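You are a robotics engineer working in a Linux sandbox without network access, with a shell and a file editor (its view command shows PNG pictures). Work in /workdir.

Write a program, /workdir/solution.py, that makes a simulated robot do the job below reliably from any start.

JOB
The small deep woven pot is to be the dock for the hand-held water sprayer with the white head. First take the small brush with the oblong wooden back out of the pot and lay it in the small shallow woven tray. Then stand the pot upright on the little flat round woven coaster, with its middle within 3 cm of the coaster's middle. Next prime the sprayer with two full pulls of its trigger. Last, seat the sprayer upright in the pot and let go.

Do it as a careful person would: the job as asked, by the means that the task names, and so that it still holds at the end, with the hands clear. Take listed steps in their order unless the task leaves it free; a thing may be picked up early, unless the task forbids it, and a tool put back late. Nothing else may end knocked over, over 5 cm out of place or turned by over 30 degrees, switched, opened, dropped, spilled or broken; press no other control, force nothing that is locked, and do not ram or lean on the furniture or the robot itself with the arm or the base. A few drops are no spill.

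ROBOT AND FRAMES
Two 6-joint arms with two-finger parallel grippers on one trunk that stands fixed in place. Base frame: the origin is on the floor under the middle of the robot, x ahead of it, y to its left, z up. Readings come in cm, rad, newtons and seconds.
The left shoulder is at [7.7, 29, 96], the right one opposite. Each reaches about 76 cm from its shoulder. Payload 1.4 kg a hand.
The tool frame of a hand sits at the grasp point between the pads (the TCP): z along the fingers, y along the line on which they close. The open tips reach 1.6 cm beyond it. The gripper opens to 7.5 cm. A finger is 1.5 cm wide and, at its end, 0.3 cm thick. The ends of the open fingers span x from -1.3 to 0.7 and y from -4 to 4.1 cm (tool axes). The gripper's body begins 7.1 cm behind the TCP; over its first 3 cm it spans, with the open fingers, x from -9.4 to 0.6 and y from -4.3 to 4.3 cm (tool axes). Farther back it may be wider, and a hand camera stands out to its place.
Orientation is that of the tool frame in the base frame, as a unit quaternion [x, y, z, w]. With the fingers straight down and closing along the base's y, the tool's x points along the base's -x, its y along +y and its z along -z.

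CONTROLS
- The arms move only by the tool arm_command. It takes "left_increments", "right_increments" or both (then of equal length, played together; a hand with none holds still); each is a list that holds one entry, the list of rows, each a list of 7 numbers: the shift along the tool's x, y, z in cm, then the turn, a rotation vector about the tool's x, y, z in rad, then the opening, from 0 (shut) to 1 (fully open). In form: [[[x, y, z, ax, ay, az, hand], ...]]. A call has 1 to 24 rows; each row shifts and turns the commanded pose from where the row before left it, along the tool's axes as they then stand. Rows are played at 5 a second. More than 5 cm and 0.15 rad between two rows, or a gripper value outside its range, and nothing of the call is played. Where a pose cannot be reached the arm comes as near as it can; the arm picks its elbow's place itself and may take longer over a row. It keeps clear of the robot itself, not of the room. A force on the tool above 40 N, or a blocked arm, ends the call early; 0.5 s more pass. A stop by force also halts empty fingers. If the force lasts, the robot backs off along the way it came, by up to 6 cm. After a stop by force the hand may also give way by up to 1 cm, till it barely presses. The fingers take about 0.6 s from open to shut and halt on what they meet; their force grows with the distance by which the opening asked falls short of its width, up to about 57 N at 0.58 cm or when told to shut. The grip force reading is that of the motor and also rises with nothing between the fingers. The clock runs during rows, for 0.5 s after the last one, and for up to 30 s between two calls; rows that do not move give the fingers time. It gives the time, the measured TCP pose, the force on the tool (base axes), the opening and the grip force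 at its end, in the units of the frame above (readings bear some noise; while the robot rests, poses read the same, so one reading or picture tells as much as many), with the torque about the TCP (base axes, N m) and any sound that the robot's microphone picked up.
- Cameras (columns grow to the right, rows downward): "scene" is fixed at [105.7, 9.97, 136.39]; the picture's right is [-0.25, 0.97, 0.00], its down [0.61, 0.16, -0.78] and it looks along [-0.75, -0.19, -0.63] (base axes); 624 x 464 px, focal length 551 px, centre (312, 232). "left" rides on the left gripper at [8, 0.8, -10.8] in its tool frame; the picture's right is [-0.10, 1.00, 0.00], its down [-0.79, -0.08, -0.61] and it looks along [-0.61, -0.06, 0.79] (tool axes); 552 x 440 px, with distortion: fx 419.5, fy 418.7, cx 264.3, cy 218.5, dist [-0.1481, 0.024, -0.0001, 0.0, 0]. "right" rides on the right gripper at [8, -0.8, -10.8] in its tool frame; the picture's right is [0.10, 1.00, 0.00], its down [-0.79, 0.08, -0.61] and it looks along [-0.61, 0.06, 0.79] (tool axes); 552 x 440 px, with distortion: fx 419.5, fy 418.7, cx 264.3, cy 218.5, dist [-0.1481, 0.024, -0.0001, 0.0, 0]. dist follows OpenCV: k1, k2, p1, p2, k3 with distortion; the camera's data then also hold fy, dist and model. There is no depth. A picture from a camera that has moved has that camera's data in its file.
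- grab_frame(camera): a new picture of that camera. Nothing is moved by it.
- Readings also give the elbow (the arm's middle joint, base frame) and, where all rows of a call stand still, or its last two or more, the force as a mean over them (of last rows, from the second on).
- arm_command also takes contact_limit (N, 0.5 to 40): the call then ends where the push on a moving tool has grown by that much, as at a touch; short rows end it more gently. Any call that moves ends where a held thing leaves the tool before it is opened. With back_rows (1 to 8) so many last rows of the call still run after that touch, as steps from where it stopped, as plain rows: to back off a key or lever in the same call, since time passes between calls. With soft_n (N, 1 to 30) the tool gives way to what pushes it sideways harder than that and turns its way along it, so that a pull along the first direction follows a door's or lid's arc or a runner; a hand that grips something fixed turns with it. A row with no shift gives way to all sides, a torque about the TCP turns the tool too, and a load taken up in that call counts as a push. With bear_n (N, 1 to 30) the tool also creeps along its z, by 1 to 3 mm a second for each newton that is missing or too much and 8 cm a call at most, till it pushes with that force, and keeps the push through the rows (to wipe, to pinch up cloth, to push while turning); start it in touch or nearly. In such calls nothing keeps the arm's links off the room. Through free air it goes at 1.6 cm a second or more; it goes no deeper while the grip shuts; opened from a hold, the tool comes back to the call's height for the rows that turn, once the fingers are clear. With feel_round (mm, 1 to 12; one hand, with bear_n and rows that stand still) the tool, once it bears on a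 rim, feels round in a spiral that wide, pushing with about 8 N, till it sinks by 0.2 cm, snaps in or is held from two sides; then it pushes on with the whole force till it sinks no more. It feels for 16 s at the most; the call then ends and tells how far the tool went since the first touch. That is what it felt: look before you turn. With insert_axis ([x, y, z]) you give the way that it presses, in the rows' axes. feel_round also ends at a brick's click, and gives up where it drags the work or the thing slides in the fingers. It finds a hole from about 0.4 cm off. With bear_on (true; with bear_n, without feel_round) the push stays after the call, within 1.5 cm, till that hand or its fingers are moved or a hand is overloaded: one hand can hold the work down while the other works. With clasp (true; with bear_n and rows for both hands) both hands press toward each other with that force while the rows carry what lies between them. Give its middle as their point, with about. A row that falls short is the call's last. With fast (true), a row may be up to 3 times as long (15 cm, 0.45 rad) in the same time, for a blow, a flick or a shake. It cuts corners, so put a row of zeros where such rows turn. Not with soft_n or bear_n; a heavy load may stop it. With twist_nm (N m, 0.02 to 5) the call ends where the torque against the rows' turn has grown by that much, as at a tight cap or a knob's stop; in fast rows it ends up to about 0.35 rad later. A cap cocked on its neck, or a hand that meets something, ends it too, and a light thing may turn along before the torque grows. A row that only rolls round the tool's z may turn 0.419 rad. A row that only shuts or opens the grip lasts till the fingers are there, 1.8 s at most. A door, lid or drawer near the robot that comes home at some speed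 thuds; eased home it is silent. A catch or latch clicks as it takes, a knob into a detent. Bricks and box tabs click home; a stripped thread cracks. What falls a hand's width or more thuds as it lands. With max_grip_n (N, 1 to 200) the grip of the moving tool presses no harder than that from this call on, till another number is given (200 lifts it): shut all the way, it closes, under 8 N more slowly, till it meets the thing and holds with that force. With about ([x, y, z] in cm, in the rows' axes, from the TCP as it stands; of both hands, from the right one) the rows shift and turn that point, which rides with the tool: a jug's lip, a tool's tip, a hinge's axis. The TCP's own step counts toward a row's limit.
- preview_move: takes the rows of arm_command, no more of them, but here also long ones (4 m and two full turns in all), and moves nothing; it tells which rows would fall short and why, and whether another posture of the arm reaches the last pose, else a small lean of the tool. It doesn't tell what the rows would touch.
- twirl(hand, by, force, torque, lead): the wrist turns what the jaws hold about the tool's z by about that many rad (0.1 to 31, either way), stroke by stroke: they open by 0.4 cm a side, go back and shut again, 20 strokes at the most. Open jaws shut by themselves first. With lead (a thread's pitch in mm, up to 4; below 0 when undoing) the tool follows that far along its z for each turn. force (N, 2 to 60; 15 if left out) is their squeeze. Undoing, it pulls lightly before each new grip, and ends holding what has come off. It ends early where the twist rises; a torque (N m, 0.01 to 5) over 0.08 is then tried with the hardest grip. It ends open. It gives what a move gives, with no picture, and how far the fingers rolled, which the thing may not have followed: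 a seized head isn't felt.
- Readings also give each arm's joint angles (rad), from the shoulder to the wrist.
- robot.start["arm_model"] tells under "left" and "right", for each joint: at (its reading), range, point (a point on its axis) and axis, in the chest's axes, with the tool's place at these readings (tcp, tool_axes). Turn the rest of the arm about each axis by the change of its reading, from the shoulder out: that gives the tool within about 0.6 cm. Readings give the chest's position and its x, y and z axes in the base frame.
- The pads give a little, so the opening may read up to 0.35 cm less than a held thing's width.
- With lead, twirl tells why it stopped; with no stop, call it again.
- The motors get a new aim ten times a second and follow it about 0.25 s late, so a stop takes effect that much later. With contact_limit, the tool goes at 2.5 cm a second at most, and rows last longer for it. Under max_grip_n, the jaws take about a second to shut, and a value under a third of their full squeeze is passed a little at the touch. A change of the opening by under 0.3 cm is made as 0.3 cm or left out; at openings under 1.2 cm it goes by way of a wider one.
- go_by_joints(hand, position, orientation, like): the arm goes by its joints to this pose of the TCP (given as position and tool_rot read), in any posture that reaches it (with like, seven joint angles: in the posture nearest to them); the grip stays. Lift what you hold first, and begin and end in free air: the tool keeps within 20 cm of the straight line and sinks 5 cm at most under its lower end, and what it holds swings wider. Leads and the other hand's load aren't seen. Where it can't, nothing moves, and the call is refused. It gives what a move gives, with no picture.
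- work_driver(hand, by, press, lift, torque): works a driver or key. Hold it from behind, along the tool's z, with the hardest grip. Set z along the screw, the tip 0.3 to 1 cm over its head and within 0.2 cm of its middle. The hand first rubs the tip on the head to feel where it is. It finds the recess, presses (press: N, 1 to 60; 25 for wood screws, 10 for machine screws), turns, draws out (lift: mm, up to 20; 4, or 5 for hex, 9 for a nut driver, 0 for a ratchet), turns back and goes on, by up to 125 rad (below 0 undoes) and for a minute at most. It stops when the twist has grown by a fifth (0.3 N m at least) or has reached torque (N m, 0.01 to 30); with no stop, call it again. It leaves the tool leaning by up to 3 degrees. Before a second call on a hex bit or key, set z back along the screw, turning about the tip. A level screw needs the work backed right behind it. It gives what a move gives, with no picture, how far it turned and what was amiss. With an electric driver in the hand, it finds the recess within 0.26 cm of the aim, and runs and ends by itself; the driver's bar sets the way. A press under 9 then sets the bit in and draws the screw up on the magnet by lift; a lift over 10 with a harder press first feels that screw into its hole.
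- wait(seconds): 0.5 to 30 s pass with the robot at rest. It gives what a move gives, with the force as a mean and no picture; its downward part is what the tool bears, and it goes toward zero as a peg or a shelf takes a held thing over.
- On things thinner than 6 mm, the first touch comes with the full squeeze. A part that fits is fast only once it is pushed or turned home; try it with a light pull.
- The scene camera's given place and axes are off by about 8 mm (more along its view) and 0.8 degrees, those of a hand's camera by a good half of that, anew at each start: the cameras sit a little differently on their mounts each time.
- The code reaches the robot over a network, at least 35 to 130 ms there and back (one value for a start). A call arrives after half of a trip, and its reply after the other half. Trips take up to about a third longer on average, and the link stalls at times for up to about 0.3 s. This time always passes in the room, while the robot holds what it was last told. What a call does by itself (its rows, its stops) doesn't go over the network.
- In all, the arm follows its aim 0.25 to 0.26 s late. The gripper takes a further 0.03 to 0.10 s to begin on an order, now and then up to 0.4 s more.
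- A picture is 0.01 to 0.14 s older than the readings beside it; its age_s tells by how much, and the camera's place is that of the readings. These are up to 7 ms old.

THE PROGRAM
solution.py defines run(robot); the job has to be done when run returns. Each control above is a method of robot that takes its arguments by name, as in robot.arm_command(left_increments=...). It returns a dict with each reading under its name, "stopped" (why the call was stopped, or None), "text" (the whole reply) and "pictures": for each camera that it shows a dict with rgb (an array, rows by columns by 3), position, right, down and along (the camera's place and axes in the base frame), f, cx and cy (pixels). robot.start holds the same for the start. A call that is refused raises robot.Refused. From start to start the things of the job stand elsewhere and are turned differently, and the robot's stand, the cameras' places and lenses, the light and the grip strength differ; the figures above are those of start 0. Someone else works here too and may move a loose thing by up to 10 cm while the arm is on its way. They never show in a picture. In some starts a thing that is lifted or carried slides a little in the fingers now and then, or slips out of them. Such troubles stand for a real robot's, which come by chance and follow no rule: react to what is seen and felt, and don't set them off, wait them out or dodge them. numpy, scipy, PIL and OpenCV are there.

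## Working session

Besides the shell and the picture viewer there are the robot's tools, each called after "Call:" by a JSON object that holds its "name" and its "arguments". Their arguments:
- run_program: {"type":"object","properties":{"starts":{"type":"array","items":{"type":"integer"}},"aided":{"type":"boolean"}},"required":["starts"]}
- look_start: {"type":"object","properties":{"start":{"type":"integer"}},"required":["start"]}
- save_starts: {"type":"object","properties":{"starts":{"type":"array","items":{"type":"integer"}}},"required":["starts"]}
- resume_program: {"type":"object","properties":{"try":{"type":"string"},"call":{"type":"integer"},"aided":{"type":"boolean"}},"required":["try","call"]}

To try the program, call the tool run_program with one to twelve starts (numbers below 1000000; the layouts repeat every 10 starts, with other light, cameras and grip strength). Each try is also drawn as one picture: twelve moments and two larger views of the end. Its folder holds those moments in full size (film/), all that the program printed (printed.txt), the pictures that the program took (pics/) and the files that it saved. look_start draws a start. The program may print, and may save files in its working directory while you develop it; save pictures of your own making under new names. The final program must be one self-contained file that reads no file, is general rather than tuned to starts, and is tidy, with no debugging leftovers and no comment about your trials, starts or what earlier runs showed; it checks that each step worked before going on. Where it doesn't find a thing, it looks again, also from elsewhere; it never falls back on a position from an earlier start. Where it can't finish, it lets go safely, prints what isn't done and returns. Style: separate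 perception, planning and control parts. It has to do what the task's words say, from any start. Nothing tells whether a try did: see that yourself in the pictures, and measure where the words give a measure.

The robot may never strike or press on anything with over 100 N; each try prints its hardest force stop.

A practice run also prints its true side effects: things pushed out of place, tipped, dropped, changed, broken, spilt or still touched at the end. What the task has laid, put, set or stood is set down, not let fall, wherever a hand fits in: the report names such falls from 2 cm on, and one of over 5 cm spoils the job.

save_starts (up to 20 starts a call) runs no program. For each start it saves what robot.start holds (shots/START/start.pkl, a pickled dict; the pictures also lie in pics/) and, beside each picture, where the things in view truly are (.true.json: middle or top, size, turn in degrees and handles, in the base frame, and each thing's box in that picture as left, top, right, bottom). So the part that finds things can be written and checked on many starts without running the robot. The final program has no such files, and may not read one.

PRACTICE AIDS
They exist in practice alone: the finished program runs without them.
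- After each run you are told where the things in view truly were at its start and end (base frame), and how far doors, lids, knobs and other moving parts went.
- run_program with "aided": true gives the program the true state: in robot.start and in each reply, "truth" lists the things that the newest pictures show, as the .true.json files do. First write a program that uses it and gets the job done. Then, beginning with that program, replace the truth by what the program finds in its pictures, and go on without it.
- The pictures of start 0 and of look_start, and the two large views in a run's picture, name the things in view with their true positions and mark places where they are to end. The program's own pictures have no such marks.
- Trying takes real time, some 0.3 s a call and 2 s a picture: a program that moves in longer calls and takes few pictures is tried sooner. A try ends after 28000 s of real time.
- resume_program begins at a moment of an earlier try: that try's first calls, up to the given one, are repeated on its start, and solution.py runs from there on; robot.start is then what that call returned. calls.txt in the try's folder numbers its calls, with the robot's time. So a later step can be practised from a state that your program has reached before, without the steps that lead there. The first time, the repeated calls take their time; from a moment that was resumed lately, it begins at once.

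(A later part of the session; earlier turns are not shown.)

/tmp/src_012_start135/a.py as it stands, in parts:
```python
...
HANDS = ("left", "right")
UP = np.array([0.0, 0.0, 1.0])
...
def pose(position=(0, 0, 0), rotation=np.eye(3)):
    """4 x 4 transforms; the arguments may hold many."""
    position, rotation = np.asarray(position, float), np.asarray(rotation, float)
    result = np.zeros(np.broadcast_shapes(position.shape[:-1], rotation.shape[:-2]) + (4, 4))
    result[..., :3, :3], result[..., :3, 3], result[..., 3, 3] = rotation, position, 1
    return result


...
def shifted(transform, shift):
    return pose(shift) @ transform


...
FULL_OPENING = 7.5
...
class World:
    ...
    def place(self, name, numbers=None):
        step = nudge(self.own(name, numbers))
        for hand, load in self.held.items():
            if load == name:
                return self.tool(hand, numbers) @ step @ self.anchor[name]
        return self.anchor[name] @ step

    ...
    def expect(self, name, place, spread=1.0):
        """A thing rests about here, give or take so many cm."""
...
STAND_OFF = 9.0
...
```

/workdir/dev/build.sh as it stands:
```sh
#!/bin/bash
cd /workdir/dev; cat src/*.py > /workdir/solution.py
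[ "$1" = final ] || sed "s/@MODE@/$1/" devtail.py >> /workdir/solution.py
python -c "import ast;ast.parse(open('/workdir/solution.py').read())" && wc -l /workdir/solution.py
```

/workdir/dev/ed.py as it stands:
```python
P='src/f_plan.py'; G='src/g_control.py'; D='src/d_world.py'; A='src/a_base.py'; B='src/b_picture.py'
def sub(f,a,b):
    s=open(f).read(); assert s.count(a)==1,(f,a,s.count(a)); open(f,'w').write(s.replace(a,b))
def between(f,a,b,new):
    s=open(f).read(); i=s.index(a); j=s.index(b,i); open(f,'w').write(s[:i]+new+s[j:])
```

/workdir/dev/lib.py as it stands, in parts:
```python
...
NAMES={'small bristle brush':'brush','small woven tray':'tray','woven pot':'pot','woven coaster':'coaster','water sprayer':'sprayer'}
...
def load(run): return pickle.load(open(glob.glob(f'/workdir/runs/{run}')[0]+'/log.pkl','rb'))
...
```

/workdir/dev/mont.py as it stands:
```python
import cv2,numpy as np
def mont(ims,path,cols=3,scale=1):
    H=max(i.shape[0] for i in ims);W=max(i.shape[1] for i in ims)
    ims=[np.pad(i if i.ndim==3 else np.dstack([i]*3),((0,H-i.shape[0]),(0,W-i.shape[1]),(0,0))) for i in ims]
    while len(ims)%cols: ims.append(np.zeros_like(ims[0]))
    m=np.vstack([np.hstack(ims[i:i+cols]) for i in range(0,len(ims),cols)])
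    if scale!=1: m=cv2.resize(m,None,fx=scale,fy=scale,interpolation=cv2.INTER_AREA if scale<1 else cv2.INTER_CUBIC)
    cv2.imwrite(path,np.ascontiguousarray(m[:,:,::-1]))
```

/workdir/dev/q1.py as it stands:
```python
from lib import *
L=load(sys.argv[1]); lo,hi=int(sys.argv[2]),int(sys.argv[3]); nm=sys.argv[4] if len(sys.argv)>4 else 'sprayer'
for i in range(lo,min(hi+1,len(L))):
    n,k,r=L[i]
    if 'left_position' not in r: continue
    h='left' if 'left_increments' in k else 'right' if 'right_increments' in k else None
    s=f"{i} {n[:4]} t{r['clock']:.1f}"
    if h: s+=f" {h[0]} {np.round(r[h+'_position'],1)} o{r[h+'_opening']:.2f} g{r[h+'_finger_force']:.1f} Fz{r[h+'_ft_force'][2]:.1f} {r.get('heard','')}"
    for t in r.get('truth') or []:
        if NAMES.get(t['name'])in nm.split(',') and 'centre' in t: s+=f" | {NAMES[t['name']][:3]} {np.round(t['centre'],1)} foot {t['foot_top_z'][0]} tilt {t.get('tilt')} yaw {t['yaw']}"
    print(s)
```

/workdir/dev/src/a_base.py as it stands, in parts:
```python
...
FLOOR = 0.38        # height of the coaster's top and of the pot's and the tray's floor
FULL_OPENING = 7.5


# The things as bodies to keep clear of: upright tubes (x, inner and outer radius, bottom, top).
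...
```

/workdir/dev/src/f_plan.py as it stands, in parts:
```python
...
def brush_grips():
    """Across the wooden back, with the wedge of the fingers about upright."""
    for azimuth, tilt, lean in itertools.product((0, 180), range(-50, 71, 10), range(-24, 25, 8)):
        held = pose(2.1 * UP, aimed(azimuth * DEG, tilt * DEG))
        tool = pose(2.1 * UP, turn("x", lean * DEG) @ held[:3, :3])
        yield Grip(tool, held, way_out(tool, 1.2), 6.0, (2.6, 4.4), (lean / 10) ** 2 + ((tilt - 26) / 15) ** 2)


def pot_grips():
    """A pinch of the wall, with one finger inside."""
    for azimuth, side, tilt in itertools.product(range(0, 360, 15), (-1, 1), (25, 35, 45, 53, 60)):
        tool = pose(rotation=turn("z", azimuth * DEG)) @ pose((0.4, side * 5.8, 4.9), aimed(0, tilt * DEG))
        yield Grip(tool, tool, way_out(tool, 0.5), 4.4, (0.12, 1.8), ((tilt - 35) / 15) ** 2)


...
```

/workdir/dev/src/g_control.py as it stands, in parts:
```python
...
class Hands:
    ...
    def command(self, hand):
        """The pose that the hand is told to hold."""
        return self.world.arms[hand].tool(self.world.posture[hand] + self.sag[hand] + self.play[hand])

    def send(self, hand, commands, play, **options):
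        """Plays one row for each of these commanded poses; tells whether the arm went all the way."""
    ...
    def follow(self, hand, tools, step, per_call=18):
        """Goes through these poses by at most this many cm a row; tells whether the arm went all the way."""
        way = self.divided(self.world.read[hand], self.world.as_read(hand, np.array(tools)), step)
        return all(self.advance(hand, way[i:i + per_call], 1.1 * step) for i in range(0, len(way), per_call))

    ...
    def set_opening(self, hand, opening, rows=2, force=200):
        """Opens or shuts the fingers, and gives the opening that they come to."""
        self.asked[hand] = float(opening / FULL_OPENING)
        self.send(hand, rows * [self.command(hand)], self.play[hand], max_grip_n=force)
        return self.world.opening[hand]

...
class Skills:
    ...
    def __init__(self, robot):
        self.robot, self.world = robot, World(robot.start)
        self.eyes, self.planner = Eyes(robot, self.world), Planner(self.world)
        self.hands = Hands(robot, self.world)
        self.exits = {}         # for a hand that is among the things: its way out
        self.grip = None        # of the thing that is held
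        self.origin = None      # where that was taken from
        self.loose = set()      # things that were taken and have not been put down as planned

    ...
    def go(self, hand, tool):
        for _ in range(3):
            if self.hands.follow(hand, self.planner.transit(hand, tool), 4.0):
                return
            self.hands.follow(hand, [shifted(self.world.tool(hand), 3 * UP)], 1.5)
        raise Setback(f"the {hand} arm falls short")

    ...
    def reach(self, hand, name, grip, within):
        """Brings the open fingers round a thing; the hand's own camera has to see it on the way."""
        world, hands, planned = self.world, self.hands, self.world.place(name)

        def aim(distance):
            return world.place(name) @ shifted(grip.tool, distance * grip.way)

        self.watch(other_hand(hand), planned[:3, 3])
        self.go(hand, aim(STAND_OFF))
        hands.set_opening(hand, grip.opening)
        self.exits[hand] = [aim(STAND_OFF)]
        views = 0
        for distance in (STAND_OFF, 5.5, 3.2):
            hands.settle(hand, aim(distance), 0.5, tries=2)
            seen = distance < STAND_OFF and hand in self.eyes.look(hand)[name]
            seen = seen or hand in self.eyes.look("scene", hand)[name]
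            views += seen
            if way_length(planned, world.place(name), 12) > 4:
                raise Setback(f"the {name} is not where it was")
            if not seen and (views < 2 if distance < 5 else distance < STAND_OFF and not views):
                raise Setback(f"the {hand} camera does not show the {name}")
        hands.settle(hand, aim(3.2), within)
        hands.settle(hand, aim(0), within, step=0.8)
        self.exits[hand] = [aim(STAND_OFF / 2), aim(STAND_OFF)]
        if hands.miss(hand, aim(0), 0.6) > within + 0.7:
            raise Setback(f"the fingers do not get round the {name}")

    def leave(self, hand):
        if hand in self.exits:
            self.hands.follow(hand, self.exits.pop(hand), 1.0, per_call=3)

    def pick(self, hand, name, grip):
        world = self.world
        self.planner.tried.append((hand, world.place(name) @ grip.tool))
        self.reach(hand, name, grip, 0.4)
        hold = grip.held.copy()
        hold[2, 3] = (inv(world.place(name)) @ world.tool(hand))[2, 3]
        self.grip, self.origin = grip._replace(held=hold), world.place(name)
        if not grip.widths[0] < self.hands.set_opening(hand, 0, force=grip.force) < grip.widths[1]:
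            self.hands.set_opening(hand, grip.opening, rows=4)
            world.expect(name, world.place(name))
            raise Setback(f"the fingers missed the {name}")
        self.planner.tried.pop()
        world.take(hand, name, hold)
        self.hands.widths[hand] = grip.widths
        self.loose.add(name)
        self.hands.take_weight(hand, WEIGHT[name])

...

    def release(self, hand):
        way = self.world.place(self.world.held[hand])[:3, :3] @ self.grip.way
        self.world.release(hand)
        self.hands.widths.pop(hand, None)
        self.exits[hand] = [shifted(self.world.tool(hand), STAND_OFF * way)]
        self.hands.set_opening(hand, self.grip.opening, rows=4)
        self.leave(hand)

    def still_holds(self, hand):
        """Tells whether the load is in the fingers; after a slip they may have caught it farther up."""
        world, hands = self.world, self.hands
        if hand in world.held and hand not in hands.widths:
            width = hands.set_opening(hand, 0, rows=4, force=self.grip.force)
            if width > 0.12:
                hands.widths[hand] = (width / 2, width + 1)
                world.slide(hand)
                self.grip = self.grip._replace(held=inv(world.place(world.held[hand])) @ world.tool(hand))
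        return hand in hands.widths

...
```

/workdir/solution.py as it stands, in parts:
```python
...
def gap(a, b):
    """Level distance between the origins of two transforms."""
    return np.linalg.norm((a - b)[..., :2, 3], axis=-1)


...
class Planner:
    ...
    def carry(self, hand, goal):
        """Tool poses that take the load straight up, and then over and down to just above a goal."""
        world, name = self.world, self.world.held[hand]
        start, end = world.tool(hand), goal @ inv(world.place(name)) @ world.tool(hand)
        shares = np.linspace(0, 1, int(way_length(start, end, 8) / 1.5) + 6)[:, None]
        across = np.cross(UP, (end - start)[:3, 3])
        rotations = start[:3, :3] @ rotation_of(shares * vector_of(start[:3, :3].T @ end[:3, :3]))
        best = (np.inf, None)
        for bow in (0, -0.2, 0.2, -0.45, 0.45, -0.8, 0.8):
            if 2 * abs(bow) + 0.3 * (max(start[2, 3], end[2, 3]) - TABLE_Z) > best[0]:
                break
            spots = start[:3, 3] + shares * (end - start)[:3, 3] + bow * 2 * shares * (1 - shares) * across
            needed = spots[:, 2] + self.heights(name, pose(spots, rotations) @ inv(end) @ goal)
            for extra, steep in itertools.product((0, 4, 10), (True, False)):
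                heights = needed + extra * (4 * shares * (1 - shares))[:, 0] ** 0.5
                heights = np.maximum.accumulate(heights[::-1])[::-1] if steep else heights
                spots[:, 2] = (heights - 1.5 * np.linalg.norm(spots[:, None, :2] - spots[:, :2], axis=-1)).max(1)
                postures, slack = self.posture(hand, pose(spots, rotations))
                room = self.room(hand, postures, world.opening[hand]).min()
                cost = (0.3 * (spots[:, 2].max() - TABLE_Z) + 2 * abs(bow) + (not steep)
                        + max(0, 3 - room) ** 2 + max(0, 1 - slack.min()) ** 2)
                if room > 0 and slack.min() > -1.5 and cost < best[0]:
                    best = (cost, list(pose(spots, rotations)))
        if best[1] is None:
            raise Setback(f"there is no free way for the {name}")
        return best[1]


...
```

```bash
cd /workdir/runs; ls 012_start140 012_start140/film | head -40; grep -rl "let fall" --include=*.txt --include=*.json . | head; cat 012_start140/printed.txt; cd ../dev; python hz.py 0[01][0-9]_ 2>&1 | grep -E "calls|was held|in hand|left the tool" | cut -c1-150 | awk '/calls/{h=$0;next}{if(h){print h;h=""}print}' | tail -120
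```

```text
012_start140:
calls.txt
film
film.png
log.pkl
pics
printed.txt
solution.py

012_start140/film:
00_0s.png
01_16s.png
02_41s.png
03_58s.png
04_71s.png
05_86s.png
06_104s.png
07_124s.png
08_144s.png
09_172s.png
10_196s.png
11_221s.png
[made brush slip at call 20 ]
Trying to lay the brush in the tray: the brush has slipped
The job is done.
```

```bash
cd /workdir/dev; cat > sl.py <<'E'
"""all real slips in logged runs: sl.py GLOB..."""
from lib import *
for g in sys.argv[1:]:
  for d in sorted(glob.glob(f'/workdir/runs/{g}*')):
    if not os.path.exists(d+'/log.pkl'): continue
    L=pickle.load(open(d+'/log.pkl','rb')); out=[]; st={h:None for h in HANDS}; 
    inj=[int(l.split('call')[1].split()[0]) for l in open(d+'/printed.txt') if 'made' in l]
    T={}
    for i,(n,k,r) in enumerate(L):
        if 'left_position' not in r: continue
        prev=dict(T)
        for t in r.get('truth') or []:
            if t['name'] in NAMES and 'centre' in t: T[NAMES[t['name']]]=t
        if n!='arm_command': continue
        h='left' if 'left_increments' in k else 'right'; rows=np.array(k[h+'_increments'][0]); o=r[h+'_opening']; f=r[h+'_finger_force']
        if rows[-1,6]>0: st[h]=None; continue
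        if st[h] is None:
            nm='pot' if o<1.9 else 'trig' if o>4.3 else 'sprayer' if r[h+'_position'][2]>84.5 else 'brush'
            st[h]=[nm,r['clock'],r[h+'_position'][2],o,False]; continue
        nm,t0,z0,o0,done=st[h]
        if nm!='trig' and not done and (f<10 or abs(o-o0)>.35 or 'left the tool' in (r['stopped'] or '')):
            st[h][4]=True; t=T.get(nm,{}); p=prev.get(nm,{})
            out.append(f"{i} {nm}{' INJ'*(i in inj)} dt {r['clock']-t0:.1f} dz {r[h+'_position'][2]-z0:.1f} o {o0:.1f}>{o:.1f} f{f:.0f} foot {p.get('foot_top_z',[0])[0]}>{t.get('foot_top_z',[0])[0]} tilt {t.get('tilt')} {'LEFT' if 'left the tool' in (r['stopped'] or '') else ''}")
    print(os.path.basename(d),' | '.join(out))
E
python sl.py 006 007 008 009 010 011 012 2>&1 | tail -70
```

```text
006_start0 
007_start0 104 sprayer dt 5.1 dz 1.7 o 3.6>3.8 f0 foot 72.2>71.9 tilt 12 
007_start1 35 brush dt 4.5 dz 7.7 o 3.5>0.0 f36 foot 74.5>72.4 tilt 0 LEFT
007_start2 
007_start3 
007_start4 
007_start5 
007_start6 
007_start7 
007_start8 19 brush dt 3.8 dz 8.2 o 3.5>0.0 f39 foot 73.8>72.0 tilt 44 LEFT
007_start9 
008_start3 
008_start5 
008_start7 
008_start8 
009_start103 
009_start106 
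009_start107 
009_start108 
010_start110 
010_start111 
010_start112 
010_start113 
010_start114 15 brush dt 3.8 dz 8.2 o 3.5>0.0 f38 foot 74.5>71.9 tilt 49 LEFT
010_start115 
010_start118 
010_start119 107 sprayer dt 4.2 dz 3.7 o 3.6>2.0 f53 foot 73.8>72.0 tilt 12  | 162 sprayer dt 2.1 dz 5.4 o 3.6>2.1 f53 foot 72.4>72.4 tilt 0 LEFT | 178 sprayer dt 2.2 dz 3.8 o 3.5>3.8 f0 foot 72.3>72.4 tilt 0 
011_start119 104 sprayer dt 2.0 dz 2.8 o 3.6>2.5 f50 foot 72.0>71.9 tilt 16 
011_start120 
011_start121 
011_start122 
011_start123 16 brush dt 3.7 dz 7.6 o 3.5>0.0 f37 foot 74.3>72.4 tilt 0 LEFT | 38 brush dt 3.3 dz 8.5 o 3.5>0.0 f38 foot 74.3>72.4 tilt 0 LEFT | 94 pot dt 1.4 dz 2.3 o 0.5>0.8 f0 foot 72.0>71.4 tilt 10 
011_start124 
011_start125 16 brush dt 4.0 dz 8.5 o 3.5>0.0 f38 foot 73.0>72.0 tilt 78 LEFT
011_start126 52 pot dt 6.9 dz 3.2 o 0.7>0.0 f38 foot 74.0>71.9 tilt 3 LEFT
011_start127 
011_start128 51 pot dt 1.4 dz 2.4 o 0.5>0.9 f2 foot 72.0>71.3 tilt 13  | 138 sprayer dt 4.4 dz 8.9 o 3.6>2.1 f58 foot 73.4>74.2 tilt 15 
011_start129 
011_start130 52 pot dt 1.4 dz 2.4 o 0.5>0.8 f2 foot 72.0>71.8 tilt 11  | 77 pot dt 1.4 dz 2.3 o 0.5>0.8 f2 foot 72.0>71.5 tilt 12 
012_start131 
012_start132 
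012_start133 
012_start134 
012_start135 15 brush dt 1.3 dz 2.5 o 3.5>3.6 f0 foot 72.4>72.3 tilt 10  | 152 sprayer dt 1.5 dz 2.6 o 3.6>3.7 f0 foot 72.0>71.8 tilt 15 
012_start136 
012_start137 
012_start138 
012_start139 
012_start140 
```

```bash
cd /workdir/dev; python - <<'E' 2>&1 | tail
from ed import *
sub(P,"held = pose(2.1 * UP, aimed","held = pose(2.5 * UP, aimed")
sub(P,"tool = pose(2.1 * UP, turn","tool = pose(2.5 * UP, turn")
sub(G,'''        """Opens or shuts the fingers, and gives the opening that they come to."""
        self.asked[hand] = float(opening / FULL_OPENING)
        self.send(hand, rows * [self.command(hand)], self.play[hand], max_grip_n=force)
''','''        """Opens or shuts the fingers, anew if they are stopped, and gives the opening that they come to."""
        self.asked[hand] = float(opening / FULL_OPENING)
        try:
            self.send(hand, rows * [self.command(hand)], self.play[hand], max_grip_n=force)
        except Setback:
            self.send(hand, rows * [self.command(hand)], self.play[hand], max_grip_n=force)
''')
sub(G,"        self.grip = None        # of the thing that is held\n        self.origin = None      # where that was taken from\n",
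      "        self.grip = None        # with which that hand works\n        self.origin = None      # where its load was taken from\n")
sub(G,'''        self.exits[hand] = [aim(STAND_OFF)]
        views = 0''','''        self.exits[hand], self.grip = [aim(STAND_OFF)], grip
        views = 0''')
sub(G,'''        if hand in self.exits:
            self.hands.follow(hand, self.exits.pop(hand), 1.0, per_call=3)
''','''        """Opens the fingers and draws them back from among the things."""
        if hand in self.exits:
            if self.world.opening[hand] < self.grip.opening - 0.3:
                self.hands.set_opening(hand, self.grip.opening, rows=4)
            self.hands.follow(hand, self.exits.pop(hand), 1.0, per_call=3)
''')
sub(G,'''            self.hands.set_opening(hand, grip.opening, rows=4)
            world.expect(name, world.place(name))
''','''            world.expect(name, world.place(name))
''')
between(G,"    def release(self, hand):","    def still_holds",'''    def release(self, hand):
        """Lets the load go. Fingers that hold it farther up first sink, so that it can't hang on them."""
        world, name, tool = self.world, self.world.held[hand], self.world.tool(hand)
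        way = world.place(name)[:3, :3] @ self.grip.way
        world.release(hand)
        excess = (tool - world.place(name) @ self.grip.tool)[2, 3]
        if self.hands.widths.pop(hand, None) and 1 < excess < 6:
            tool = shifted(tool, -excess * UP)
        self.exits[hand] = [tool, shifted(tool, STAND_OFF * way)]
        self.leave(hand)

''')
sub(G,"        if hand in world.held and hand not in hands.widths:\n            width = hands.set_opening(hand, 0, rows=4, force=self.grip.force)\n            if width > 0.12:",
      "        if hand in world.held and hand not in hands.widths and world.opening[hand] > THINNEST:\n            width = hands.set_opening(hand, 0, rows=4, force=self.grip.force)\n            if width > THINNEST:")
sub(A,"FULL_OPENING = 7.5\n","FULL_OPENING = 7.5\nTHINNEST = 0.12     # opening under which shut fingers are empty\n")
sub(P,"(0.12, 1.8)","(THINNEST, 1.8)")
E
grep -n "def leave" -A8 src/g_control.py
```

```text
201:    def leave(self, hand):
202-        """Opens the fingers and draws them back from among the things."""
203-        if hand in self.exits:
204-            if self.world.opening[hand] < self.grip.opening - 0.3:
205-                self.hands.set_opening(hand, self.grip.opening, rows=4)
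206-            self.hands.follow(hand, self.exits.pop(hand), 1.0, per_call=3)
207-
208-    def pick(self, hand, name, grip):
209-        world = self.world
```

```bash
cd /workdir/dev; python - <<'E' 2>&1 | tail
from ed import *
sub(G,"if self.world.opening[hand] < self.grip.opening - 0.3:","if self.hands.asked[hand] < self.grip.opening / FULL_OPENING:")
E
./build.sh brush; cd ..; python - <<'E'
s=open('solution.py').read()
a="for extra, steep in itertools.product((0, 4, 10), (True, False)):"
assert a in s
s=s.replace(a,"for extra, steep in itertools.product((0, 4, 10) if gap(start,end)>8 else (9,), (True, False)):")
open('solution.py','w').write(s)
E
```

```text
1531 /workdir/solution.py
```

Call:
{"name": "run_program", "arguments": {"starts": [140,135,136], "aided": true}}

```text
start 140: the program ran to its end; ended at 228 s after 158 calls; force stops 0; side effects: none; picture: runs/013_start140/film.png
truly, at the start (base frame, cm): small bristle brush middle [39.2, -4.0, 74.1], turned -90.0 degrees; small woven tray middle [37.7, -23.3, 73.1], turned -164.0 degrees; woven pot middle [39.2, -4.0, 75.0], turned -90.0 degrees; woven coaster middle [63.7, -3.6, 72.2], turned 13.0 degrees; trigger of the sprayer middle [52.2, 15.9, 89.1], turned to -0.0 degrees (shut 0.0, open 20.0); water sprayer middle [52.2, 12.0, 79.8], turned -90.0 degrees; woven pot top [39.2, -4.0, 72.3], turned -90.0 degrees; spray head of the water sprayer middle [52.2, 13.7, 83.1], turned -90.0 degrees
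truly, at the end (base frame, cm): small bristle brush middle [38.0, -23.0, 74.1], turned -136.0 degrees; small woven tray middle [37.7, -23.3, 73.1], turned -164.0 degrees; woven pot middle [63.9, -3.4, 75.3], turned -111.0 degrees; trigger of the sprayer middle [67.2, 0.1, 89.9], turned to -0.0 degrees (shut 0.0, open 20.0); water sprayer middle [65.3, -3.3, 80.6], turned -119.0 degrees; lid middle [46.0, -54.0, 83.9], turned -90.0 degrees; peeled vine middle [30.6, 52.5, 72.1]; whole vine middle [45.1, 46.3, 72.4]; whole vine middle [46.2, 47.0, 72.4]; wood varnish tin middle [46.0, -54.0, 77.8], turned -90.0 degrees; paint brush middle [58.2, -42.0, 72.8], turned 85.0 degrees
truly, parts that move: trigger of the sprayer turns from 0 (shut) to 20 (open) degrees: -0 at the start, -0 to 20 on the way, -0 at the end
[made brush slip at call 25 ]
Trying to lay the brush in the tray: the brush has slipped
The job is done.

start 135: the program ran to its end; ended at 237 s after 172 calls; force stops 0; side effects: none; picture: runs/013_start135/film.png
truly, at the start (base frame, cm): small bristle brush middle [47.0, 16.5, 74.1], turned -90.0 degrees; small woven tray middle [43.3, -13.7, 73.1], turned -148.0 degrees; woven pot middle [47.0, 16.5, 75.0], turned -90.0 degrees; woven coaster middle [68.6, 13.4, 72.2], turned -164.0 degrees; trigger of the sprayer middle [60.0, 36.4, 89.1], turned to -0.0 degrees (shut 0.0, open 20.0); water sprayer middle [60.0, 32.5, 79.8], turned -90.0 degrees; woven pot top [47.0, 16.5, 72.3], turned -90.0 degrees; lid middle [46.0, -49.0, 83.9], turned -90.0 degrees; wood varnish tin middle [46.0, -49.0, 77.8], turned -90.0 degrees; paint brush middle [66.0, -21.5, 72.8], turned 85.0 degrees; spray head of the water sprayer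 middle [60.0, 34.2, 83.1], turned -90.0 degrees; whole vine middle [45.1, 51.3, 72.4]; whole vine middle [46.2, 52.0, 72.4]; peeled vine middle [30.6, 57.6, 72.1]; short piece of vine middle [34.2, 60.3, 72.1]
truly, at the end (base frame, cm): small bristle brush middle [43.5, -14.1, 74.2], turned 147.0 degrees; small woven tray middle [43.3, -13.7, 73.1], turned -147.0 degrees; woven pot middle [68.7, 13.4, 75.3], turned -99.0 degrees; trigger of the sprayer middle [73.6, 14.0, 89.9], turned to -0.0 degrees (shut 0.0, open 20.0); water sprayer middle [70.0, 12.4, 80.6], turned -157.0 degrees; wood varnish tin middle [46.0, -49.0, 77.8], turned -90.0 degrees; whole vine middle [45.1, 51.3, 72.4]; peeled vine middle [30.6, 57.6, 72.1]; whole vine middle [46.2, 52.0, 72.4]; whole vine middle [46.1, 60.9, 72.4]; whole vine middle [36.3, 66.3, 72.4]
truly, parts that move: trigger of the sprayer turns from 0 (shut) to 20 (open) degrees: -0 at the start, -0 to 20 on the way, -0 at the end
[made brush slip at call 17 ]
Trying to lay the brush in the tray: the brush has slipped
Trying to seat the sprayer in the pot: the sprayer has slipped
The job is done.

start 136: the program ran to its end; ended at 1091 s after 603 calls; force stops 0; side effects: small bristle brush was let fall 4 cm into its place; picture: runs/013_start136/film.png
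truly, at the start (base frame, cm): small bristle brush middle [54.6, -9.0, 74.1], turned -90.0 degrees; small woven tray middle [59.3, -30.2, 73.1], turned -170.0 degrees; woven pot middle [54.6, -9.0, 75.0], turned -90.0 degrees; woven coaster middle [74.1, -5.2, 72.2], turned -151.0 degrees; trigger of the sprayer middle [67.6, 10.9, 89.1], turned to -0.0 degrees (shut 0.0, open 20.0); water sprayer middle [67.6, 7.0, 79.8], turned -90.0 degrees; woven pot top [54.6, -9.0, 72.3], turned -90.0 degrees; lid middle [46.0, -59.0, 83.9], turned -90.0 degrees; wood varnish tin middle [46.0, -59.0, 77.8], turned -90.0 degrees; spray head of the water sprayer middle [67.6, 8.7, 83.1], turned -90.0 degrees
truly, at the end (base frame, cm): small bristle brush middle [63.2, -18.0, 73.7], turned -122.0 degrees; small woven tray middle [59.3, -30.4, 73.1], turned -170.0 degrees; woven pot middle [54.5, -8.5, 75.0], turned -89.0 degrees; woven coaster middle [74.1, -5.2, 72.2], turned -151.0 degrees; trigger of the sprayer middle [67.6, 10.9, 89.1], turned to -0.0 degrees (shut 0.0, open 20.0); water sprayer middle [67.6, 7.0, 79.8], turned -90.0 degrees; woven pot top [54.5, -8.5, 72.3], turned -89.0 degrees; peeled vine middle [30.6, 47.5, 72.1]; whole vine middle [45.1, 41.3, 72.4]; whole vine middle [46.2, 42.0, 72.4]; lid middle [46.0, -59.0, 83.9], turned -90.0 degrees; whole vine middle [36.3, 56.3, 72.4]; whole vine middle [46.2, 50.9, 72.4]; wood varnish tin middle [46.0, -59.0, 77.8], turned -90.0 degrees; whole vine middle [40.0, 66.3, 72.7]; long whole vine middle [30.3, 67.5, 72.2]
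truly, parts that move: trigger of the sprayer turns from 0 (shut) to 20 (open) degrees: -0 at the start, -0 to -0 on the way, -0 at the end
[made brush slip at call 18 ]
Trying to lay the brush in the tray: the brush has slipped
Trying to lay the brush in the tray: can't find the brush
Trying to lay the brush in the tray: can't find the brush
Trying to lay the brush in the tray: can't find the brush
Trying to lay the brush in the tray: can't find the brush
Trying to lay the brush in the tray: can't find the brush
Trying to lay the brush in the tray: can't find the brush
Trying to lay the brush in the tray: can't find the brush
Trying to lay the brush in the tray: can't find the brush
Trying to lay the brush in the tray: can't find the brush
Trying to lay the brush in the tray: can't find the brush
Trying to lay the brush in the tray: can't find the brush
Trying to lay the brush in the tray: can't find the brush
Trying to lay the brush in the tray: can't find the brush
Trying to lay the brush in the tray: can't find the brush
Trying to lay the brush in the tray: can't find the brush
Trying to lay the brush in the tray: can't find the brush
Trying to lay the brush in the tray: can't find the brush
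Not done: lay the brush in the tray; stand the pot on the coaster; prime the sprayer; seat the sprayer in the pot; check the result
```

```bash
cd /workdir/dev; python q1.py 013_start140 22 58 brush 2>&1 | tail -40 | cut -c1-130;  python q1.py 013_start136 16 28 brush 2>&1 | tail -14; python rp.py 013_start136 -v -r 22,36 2>&1 | cut -c1-420 | tail -14; python hz.py 013_start135 2>&1 | tail -12; grep grab ../runs/013_start136/calls.txt | head -20
```

```text
24 arm_ t35.6 r [ 37.7 -22.8  79.3] o3.52 g56.9 Fz0.8  | bru [ 37.7 -23.1  78.8] foot 76.9 tilt 2 yaw -120.0
25 arm_ t37.0 r [ 37.9 -22.9  77.2] o4.12 g0.5 Fz9.1  | bru [ 37.4 -22.   74.1] foot 72.4 tilt 0 yaw -106.0
26 arm_ t38.6 r [ 37.8 -22.7  77.2] o0.00 g30.1 Fz8.4  | bru [ 37.8 -22.1  74.1] foot 72.4 tilt 0 yaw -105.0
27 arm_ t40.4 r [ 39.1 -23.   77.3] o6.01 g0.0 Fz7.3  | bru [ 37.  -21.3  74.1] foot 72.4 tilt 0 yaw -106.0
28 arm_ t42.2 r [ 37.  -22.7  77.4] o6.01 g0.1 Fz-2.7  | bru [ 37.4 -21.4  74.1] foot 72.4 tilt 0 yaw -107.0
29 arm_ t43.6 r [ 37.  -23.1  80.7] o6.01 g0.1 Fz-2.1  | bru [ 37.4 -21.4  74.1] foot 72.4 tilt 0 yaw -107.0
30 arm_ t45.1 r [ 37.4 -23.6  83.3] o6.01 g0.1 Fz-2.3  | bru [ 37.4 -21.4  74.1] foot 72.4 tilt 0 yaw -107.0
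31 arm_ t46.3 r [ 37.1 -24.   86.2] o6.01 g0.0 Fz-4.4  | bru [ 37.4 -21.4  74.1] foot 72.4 tilt 0 yaw -107.0
32 arm_ t50.4 r [ 38.4 -23.   84.2] o6.01 g0.1 Fz-0.2  | bru [ 37.4 -21.4  74.1] foot 72.4 tilt 0 yaw -107.0
36 arm_ t58.4 r [ 37.  -22.6  83.3] o6.01 g0.2 Fz-0.8  | bru [ 37.4 -21.4  74.1] foot 72.4 tilt 0 yaw -107.0
37 arm_ t59.4 r [ 37.  -22.7  83.3] o6.01 g0.0 Fz-0.3  | bru [ 37.4 -21.4  74.1] foot 72.4 tilt 0 yaw -107.0
40 arm_ t61.4 r [ 37.2 -22.   80.2] o6.01 g0.1 Fz1.7  | bru [ 37.4 -21.4  74.1] foot 72.4 tilt 0 yaw -107.0
42 arm_ t62.7 r [ 37.2 -21.7  77.8] o6.01 g0.1 Fz3.0  | bru [ 37.4 -21.4  74.1] foot 72.4 tilt 0 yaw -107.0
44 arm_ t64.8 r [ 37.4 -21.2  74.4] o6.01 g0.1 Fz1.9  | bru [ 37.4 -21.4  74.1] foot 72.4 tilt 0 yaw -107.0
45 arm_ t66.0 r [ 37.3 -21.2  74.4] o3.52 g57.2 Fz1.1  | bru [ 37.4 -21.4  74.1] foot 72.4 tilt 0 yaw -107.0
46 arm_ t67.4 r [ 37.3 -21.3  76.8] o3.52 g56.7 Fz-2.3  | bru [ 37.2 -21.4  76.4] foot 74.7 tilt 1 yaw -106.0
47 arm_ t69.2 r [ 37.2 -21.3  84.8] o3.52 g57.3 Fz-4.3  | bru [ 37.2 -21.4  84.1] foot 82.3 tilt 2 yaw -106.0
48 arm_ t70.9 r [ 37.6 -22.1  87.9] o3.52 g56.8 Fz-0.3  | bru [ 37.5 -22.1  87.2] foot 85.3 tilt 3 yaw -119.0
49 arm_ t72.3 r [ 37.6 -23.1  86.7] o3.52 g56.9 Fz-0.7  | bru [ 37.5 -23.1  86.1] foot 84.1 tilt 3 yaw -136.0
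53 arm_ t74.3 r [ 37.6 -23.3  87. ] o3.52 g57.0 Fz-2.2  | bru [ 37.5 -23.4  86.4] foot 84.5 tilt 3 yaw -135.0
54 arm_ t77.4 r [ 37.3 -23.2  76.1] o3.52 g57.5 Fz1.7  | bru [ 37.3 -23.3  75.6] foot 73.6 tilt 3 yaw -136.0
55 arm_ t78.4 r [ 37.8 -23.1  75.3] o3.52 g56.9 Fz1.0  | bru [ 37.7 -23.2  74.8] foot 72.9 tilt 3 yaw -136.0
56 arm_ t79.8 r [ 37.9 -23.1  74.8] o3.52 g56.9 Fz3.1  | bru [ 37.9 -23.2  74.3] foot 72.3 tilt 3 yaw -136.0
57 arm_ t80.8 r [ 37.9 -23.1  74.7] o3.52 g57.2 Fz8.3  | bru [ 37.9 -23.1  74.2] foot 72.3 tilt 2 yaw -136.0
58 arm_ t81.8 r [ 38.  -23.   74.8] o3.52 g57.2 Fz-1.0  | bru [ 38.  -23.1  74.2] foot 72.4 tilt 2 yaw -136.0
16 arm_ t27.1 r [54.9 -8.8 83.8] o3.52 g49.7 Fz-0.4  | bru [54.8 -9.8 82.2] foot 80.4 tilt 0 yaw -93.0
17 arm_ t28.7 r [ 56.1 -15.   83.6] o3.52 g49.3 Fz-0.8  | bru [ 55.8 -15.6  81.9] foot 80.2 tilt 1 yaw -109.0
18 arm_ t30.5 r [ 57.6 -19.5  82.7] o4.12 g0.0 Fz1.9  | bru [ 63.2 -18.   73.7] foot 72.0 tilt 180 yaw -122.0
19 arm_ t32.0 r [ 57.5 -19.6  82.6] o0.00 g27.2 Fz0.5  | bru [ 63.2 -18.   73.7] foot 72.0 tilt 180 yaw -122.0
20 arm_ t33.8 r [ 57.5 -19.7  82.5] o5.98 g0.1 Fz1.2  | bru [ 63.2 -18.   73.7] foot 72.0 tilt 180 yaw -122.0
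21 arm_ t35.4 r [ 57.2 -19.7  84.6] o5.98 g0.1 Fz-1.6  | bru [ 63.2 -18.   73.7] foot 72.0 tilt 180 yaw -122.0
22 arm_ t36.5 r [ 56.9 -20.8  87.4] o5.98 g0.2 Fz-3.7  | bru [ 63.2 -18.   73.7] foot 72.0 tilt 180 yaw -122.0
23 arm_ t37.7 r [ 56.3 -21.1  90.3] o5.98 g0.0 Fz-2.0  | bru [ 63.2 -18.   73.7] foot 72.0 tilt 180 yaw -122.0
24 arm_ t38.5 r [ 56.3 -21.6  91.3] o5.98 g0.1 Fz-1.6  | bru [ 63.2 -18.   73.7] foot 72.0 tilt 180 yaw -122.0
25 arm_ t41.5 r [ 52.1 -21.3  84. ] o5.98 g0.1 Fz1.3  | bru [ 63.2 -18.   73.7] foot 72.0 tilt 180 yaw -122.0
[made brush slip at call 18 ]
Trying to lay the brush in the tray: the brush has slipped
 22 r release/leave n3 at[ 56.9 -20.8  87.4] m[ 0.1 -0.2 -0.1] 0d o5.98 F[-1  0 -4]   
 23 r release/leave n3 at[ 56.3 -21.1  90.3] m[-0.1  0.1 -0. ] 0d o5.98 F[-1  1 -2]   
 24 r release/leave n1 at[ 56.3 -21.6  91.3] m[ 0.1 -0.1  0. ] 0d o5.98 F[-1  1 -2]   
 25 r look_down_on/go n12 at[ 52.1 -21.3  84. ] m[ 0.8 -0.1  1.9] 3d o5.98 F[5 1 1]   
     26s: tra 50/0.94, pot 60/1.00, coa 60/1.00, spr 140/0.97, bru XX 0/0.00 27l: tra 24/0.60, pot 28/0.64, spr 45/0.96, bru XX 10/0.31 28r: tra 23/1.00, pot 26/0.84, bru 45/0.87 || tra(-0.2,-0.3) pot(-0.2,-0.9) coa(-0.3,-0.6) spr(-0.4,-0.5,-1d)
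 29 r watch/go n18 at[ 37.7 -32.8  95.9] m[-0.2  0.1 -0.6] 2d o5.98 F[5 0 2]   
 30 r watch/go n8 at[ 30.6 -34.2  96.8] m[ 0.   0.1 -0. ] 0d o5.98 F[4 0 2]   
     31s: tra 50/0.94, pot 60/1.00, coa 60/1.00, spr 140/0.97, bru XX 0/0.00 32l: tra 30/0.73, pot 28/0.64, spr 44/0.94, bru XX 0/0.00 33r: tra 50/1.00, pot XX 23/0.50, coa XX 23/0.46, bru 26/0.79 || tra(-0.2,-0.3) pot(-0.3,-0.9) coa(-0.4,-0.6) spr(-0.5,-0.5,-1d)
 34 r watch/go n5 at[ 31.  -34.5  97.1] m[-0.2 -0.  -0.1] 0d o5.98 F[-3  4 -3]   
013_start135 173 calls 
   17 brush (was held) moved [ 0.3  1.7 -7.9] since 16 tilt 1->90 yaw -89.0->-130.0 hand 12 
   37 brush in hand [ 0.7 -0.   1.8] tilt 90->90 o3.28 foot 72.5 
   124 stopped in row 5 (left hand): the held thing left the tool; the comman
1 1.4 s grab_frame
7 15.9 s grab_frame
8 15.9 s grab_frame
10 18.3 s grab_frame
12 20.3 s grab_frame
26 41.5 s grab_frame
27 41.6 s grab_frame
28 41.6 s grab_frame
31 52.3 s grab_frame
32 52.4 s grab_frame
33 52.5 s grab_frame
35 57.6 s grab_frame
36 57.7 s grab_frame
37 57.7 s grab_frame
39 62.9 s grab_frame
40 63.0 s grab_frame
41 63.1 s grab_frame
44 71.2 s grab_frame
45 71.3 s grab_frame
46 71.4 s grab_frame
```

```bash
cd /workdir/dev; python fb.py 013_start136 26,27,28 31,32,33 35,36,37 39,40,41 2>&1 | tail; cat fs.py
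```

```text
[26, 27, 28] set() 0.73:s0l60 0.65:s0l46 0.64:s1l18 0.63:s1l0 0.58:s1l32 | err [ 0.   0.  -3.4] yaw 0 lean 180 true tilt 180 6.6s
[31, 32, 33] set() 0.75:s0l46 0.65:s1l18 0.60:s0l60 0.59:s1l0 0.54:s1l32 | err [-0.  -0.  -3.4] yaw 0 lean 180 true tilt 180 6.5s
[35, 36, 37] set() 0.69:s1l18 0.62:s1l0 0.61:s1l32 0.56:s1l46 0.53:s0l60 | err [-0.  -0.  -3.4] yaw 0 lean 180 true tilt 180 6.6s
[39, 40, 41] set() 0.64:s1l0 0.60:s1l32 0.60:s1l18 0.58:s1l46 0.54:s1l60 | err [-0.  -0.  -3.4] yaw 0 lean 180 true tilt 180 5.4s
from lib import *
from scipy.optimize import minimize
run_='011_start125'; S=pickle.load(open(f'/tmp/state_{run_}.pkl','rb')); L=load(run_); V=[]
for i in (25,30,31,34,39,40,46,47):
    w=World(unpack(L[0][2])); st,T=S[min(j for j in S if j>=i)]; w.__dict__.update(st); w.parts=dict(SHAPES); e=Eyes(None,w)
    w.anchor['brush']=w.place('pot'); w.numbers[w.slot['brush']]=0
    p=[Picture(c,p) for c,p in unpack(L[i][2])['pictures'].items()][0]
    e.study([p]) if 0 else e.track(p,'pot')
    off=(w.place('pot')-T['pot'])[:3,3]*(1,1,0)
    V.append((p,inv(w.eye(p))@pose(off),e.hidden(p,'brush'),i))
def parts(x):
    bot,ch,l0,w0=x[6:10]
    return [Part('wood',np.vstack([box((-l0,l0),(-1.8,1.8),(bot,3.4-ch)),box((-4.7,4.7),(-w0,w0),(bot,3.4-ch)),box((-4.2,4.2),(-1.4,1.4),(3.4,))]))]
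def place(x): return pose(np.array([47.1,16,74.1])+x[:3],turn('z',-80*DEG+x[3]/5)@turn('y',x[4]/5)@turn('x',sg*78*DEG+x[5]/5))@pose(-1.7*UP)
def f(x):
    P=parts(x); t=0
    for p,E,h,i in V:
        s=Sighting(p,P,h,E@place(x)); a=np.zeros(p.rgb.shape[:2],np.uint8); k=4
        hull=cv2.convexHull(np.round(p.project(apply(E@place(x),P[0].points))*16).astype(np.int32)); cv2.fillConvexPoly(a,hull,255,cv2.LINE_AA,4); a=a/255.
        t+=((2*s.cue-1)*a*s.seen).sum()/float(s.scale(E@place(x)))**2
    return -t+.3*(x[:6]**2).sum()
for sg in (1,-1):
    r=minimize(f,np.r_[np.zeros(6),2.0,.3,4.0,1.0],method='Powell',options=dict(maxfev=900,xtol=.02)); print(sg,round(r.fun,1),r.x)
    if sg==1 or r.fun<best[0]: best=(r.fun,sg,r.x)
_,sg,x=best; ims=[]
for p,E,h,i in V:
    pl=place(x); c=p.project(apply(E@pl,np.array([[0,0,2.]])))[0]; s=float(p.scale((E@pl)[:3,3])); M=np.array([[25/s,0,190-c[0]*25/s],[0,25/s,150-c[1]*25/s]])
    a=cv2.warpAffine(p.rgb.astype(np.uint8),M,(380,300),flags=cv2.INTER_CUBIC)
    for q in (parts(x)[0].points,SHAPES['brush'][1].points): cv2.polylines(a,[cv2.convexHull(np.round(p.project(apply(E@pl,q))@M[:,:2].T+M[:,2]).astype(np.int32))],True,(0,255,0),1)
    ims.append(a)
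mont(ims,'../view/a.png',4)
```

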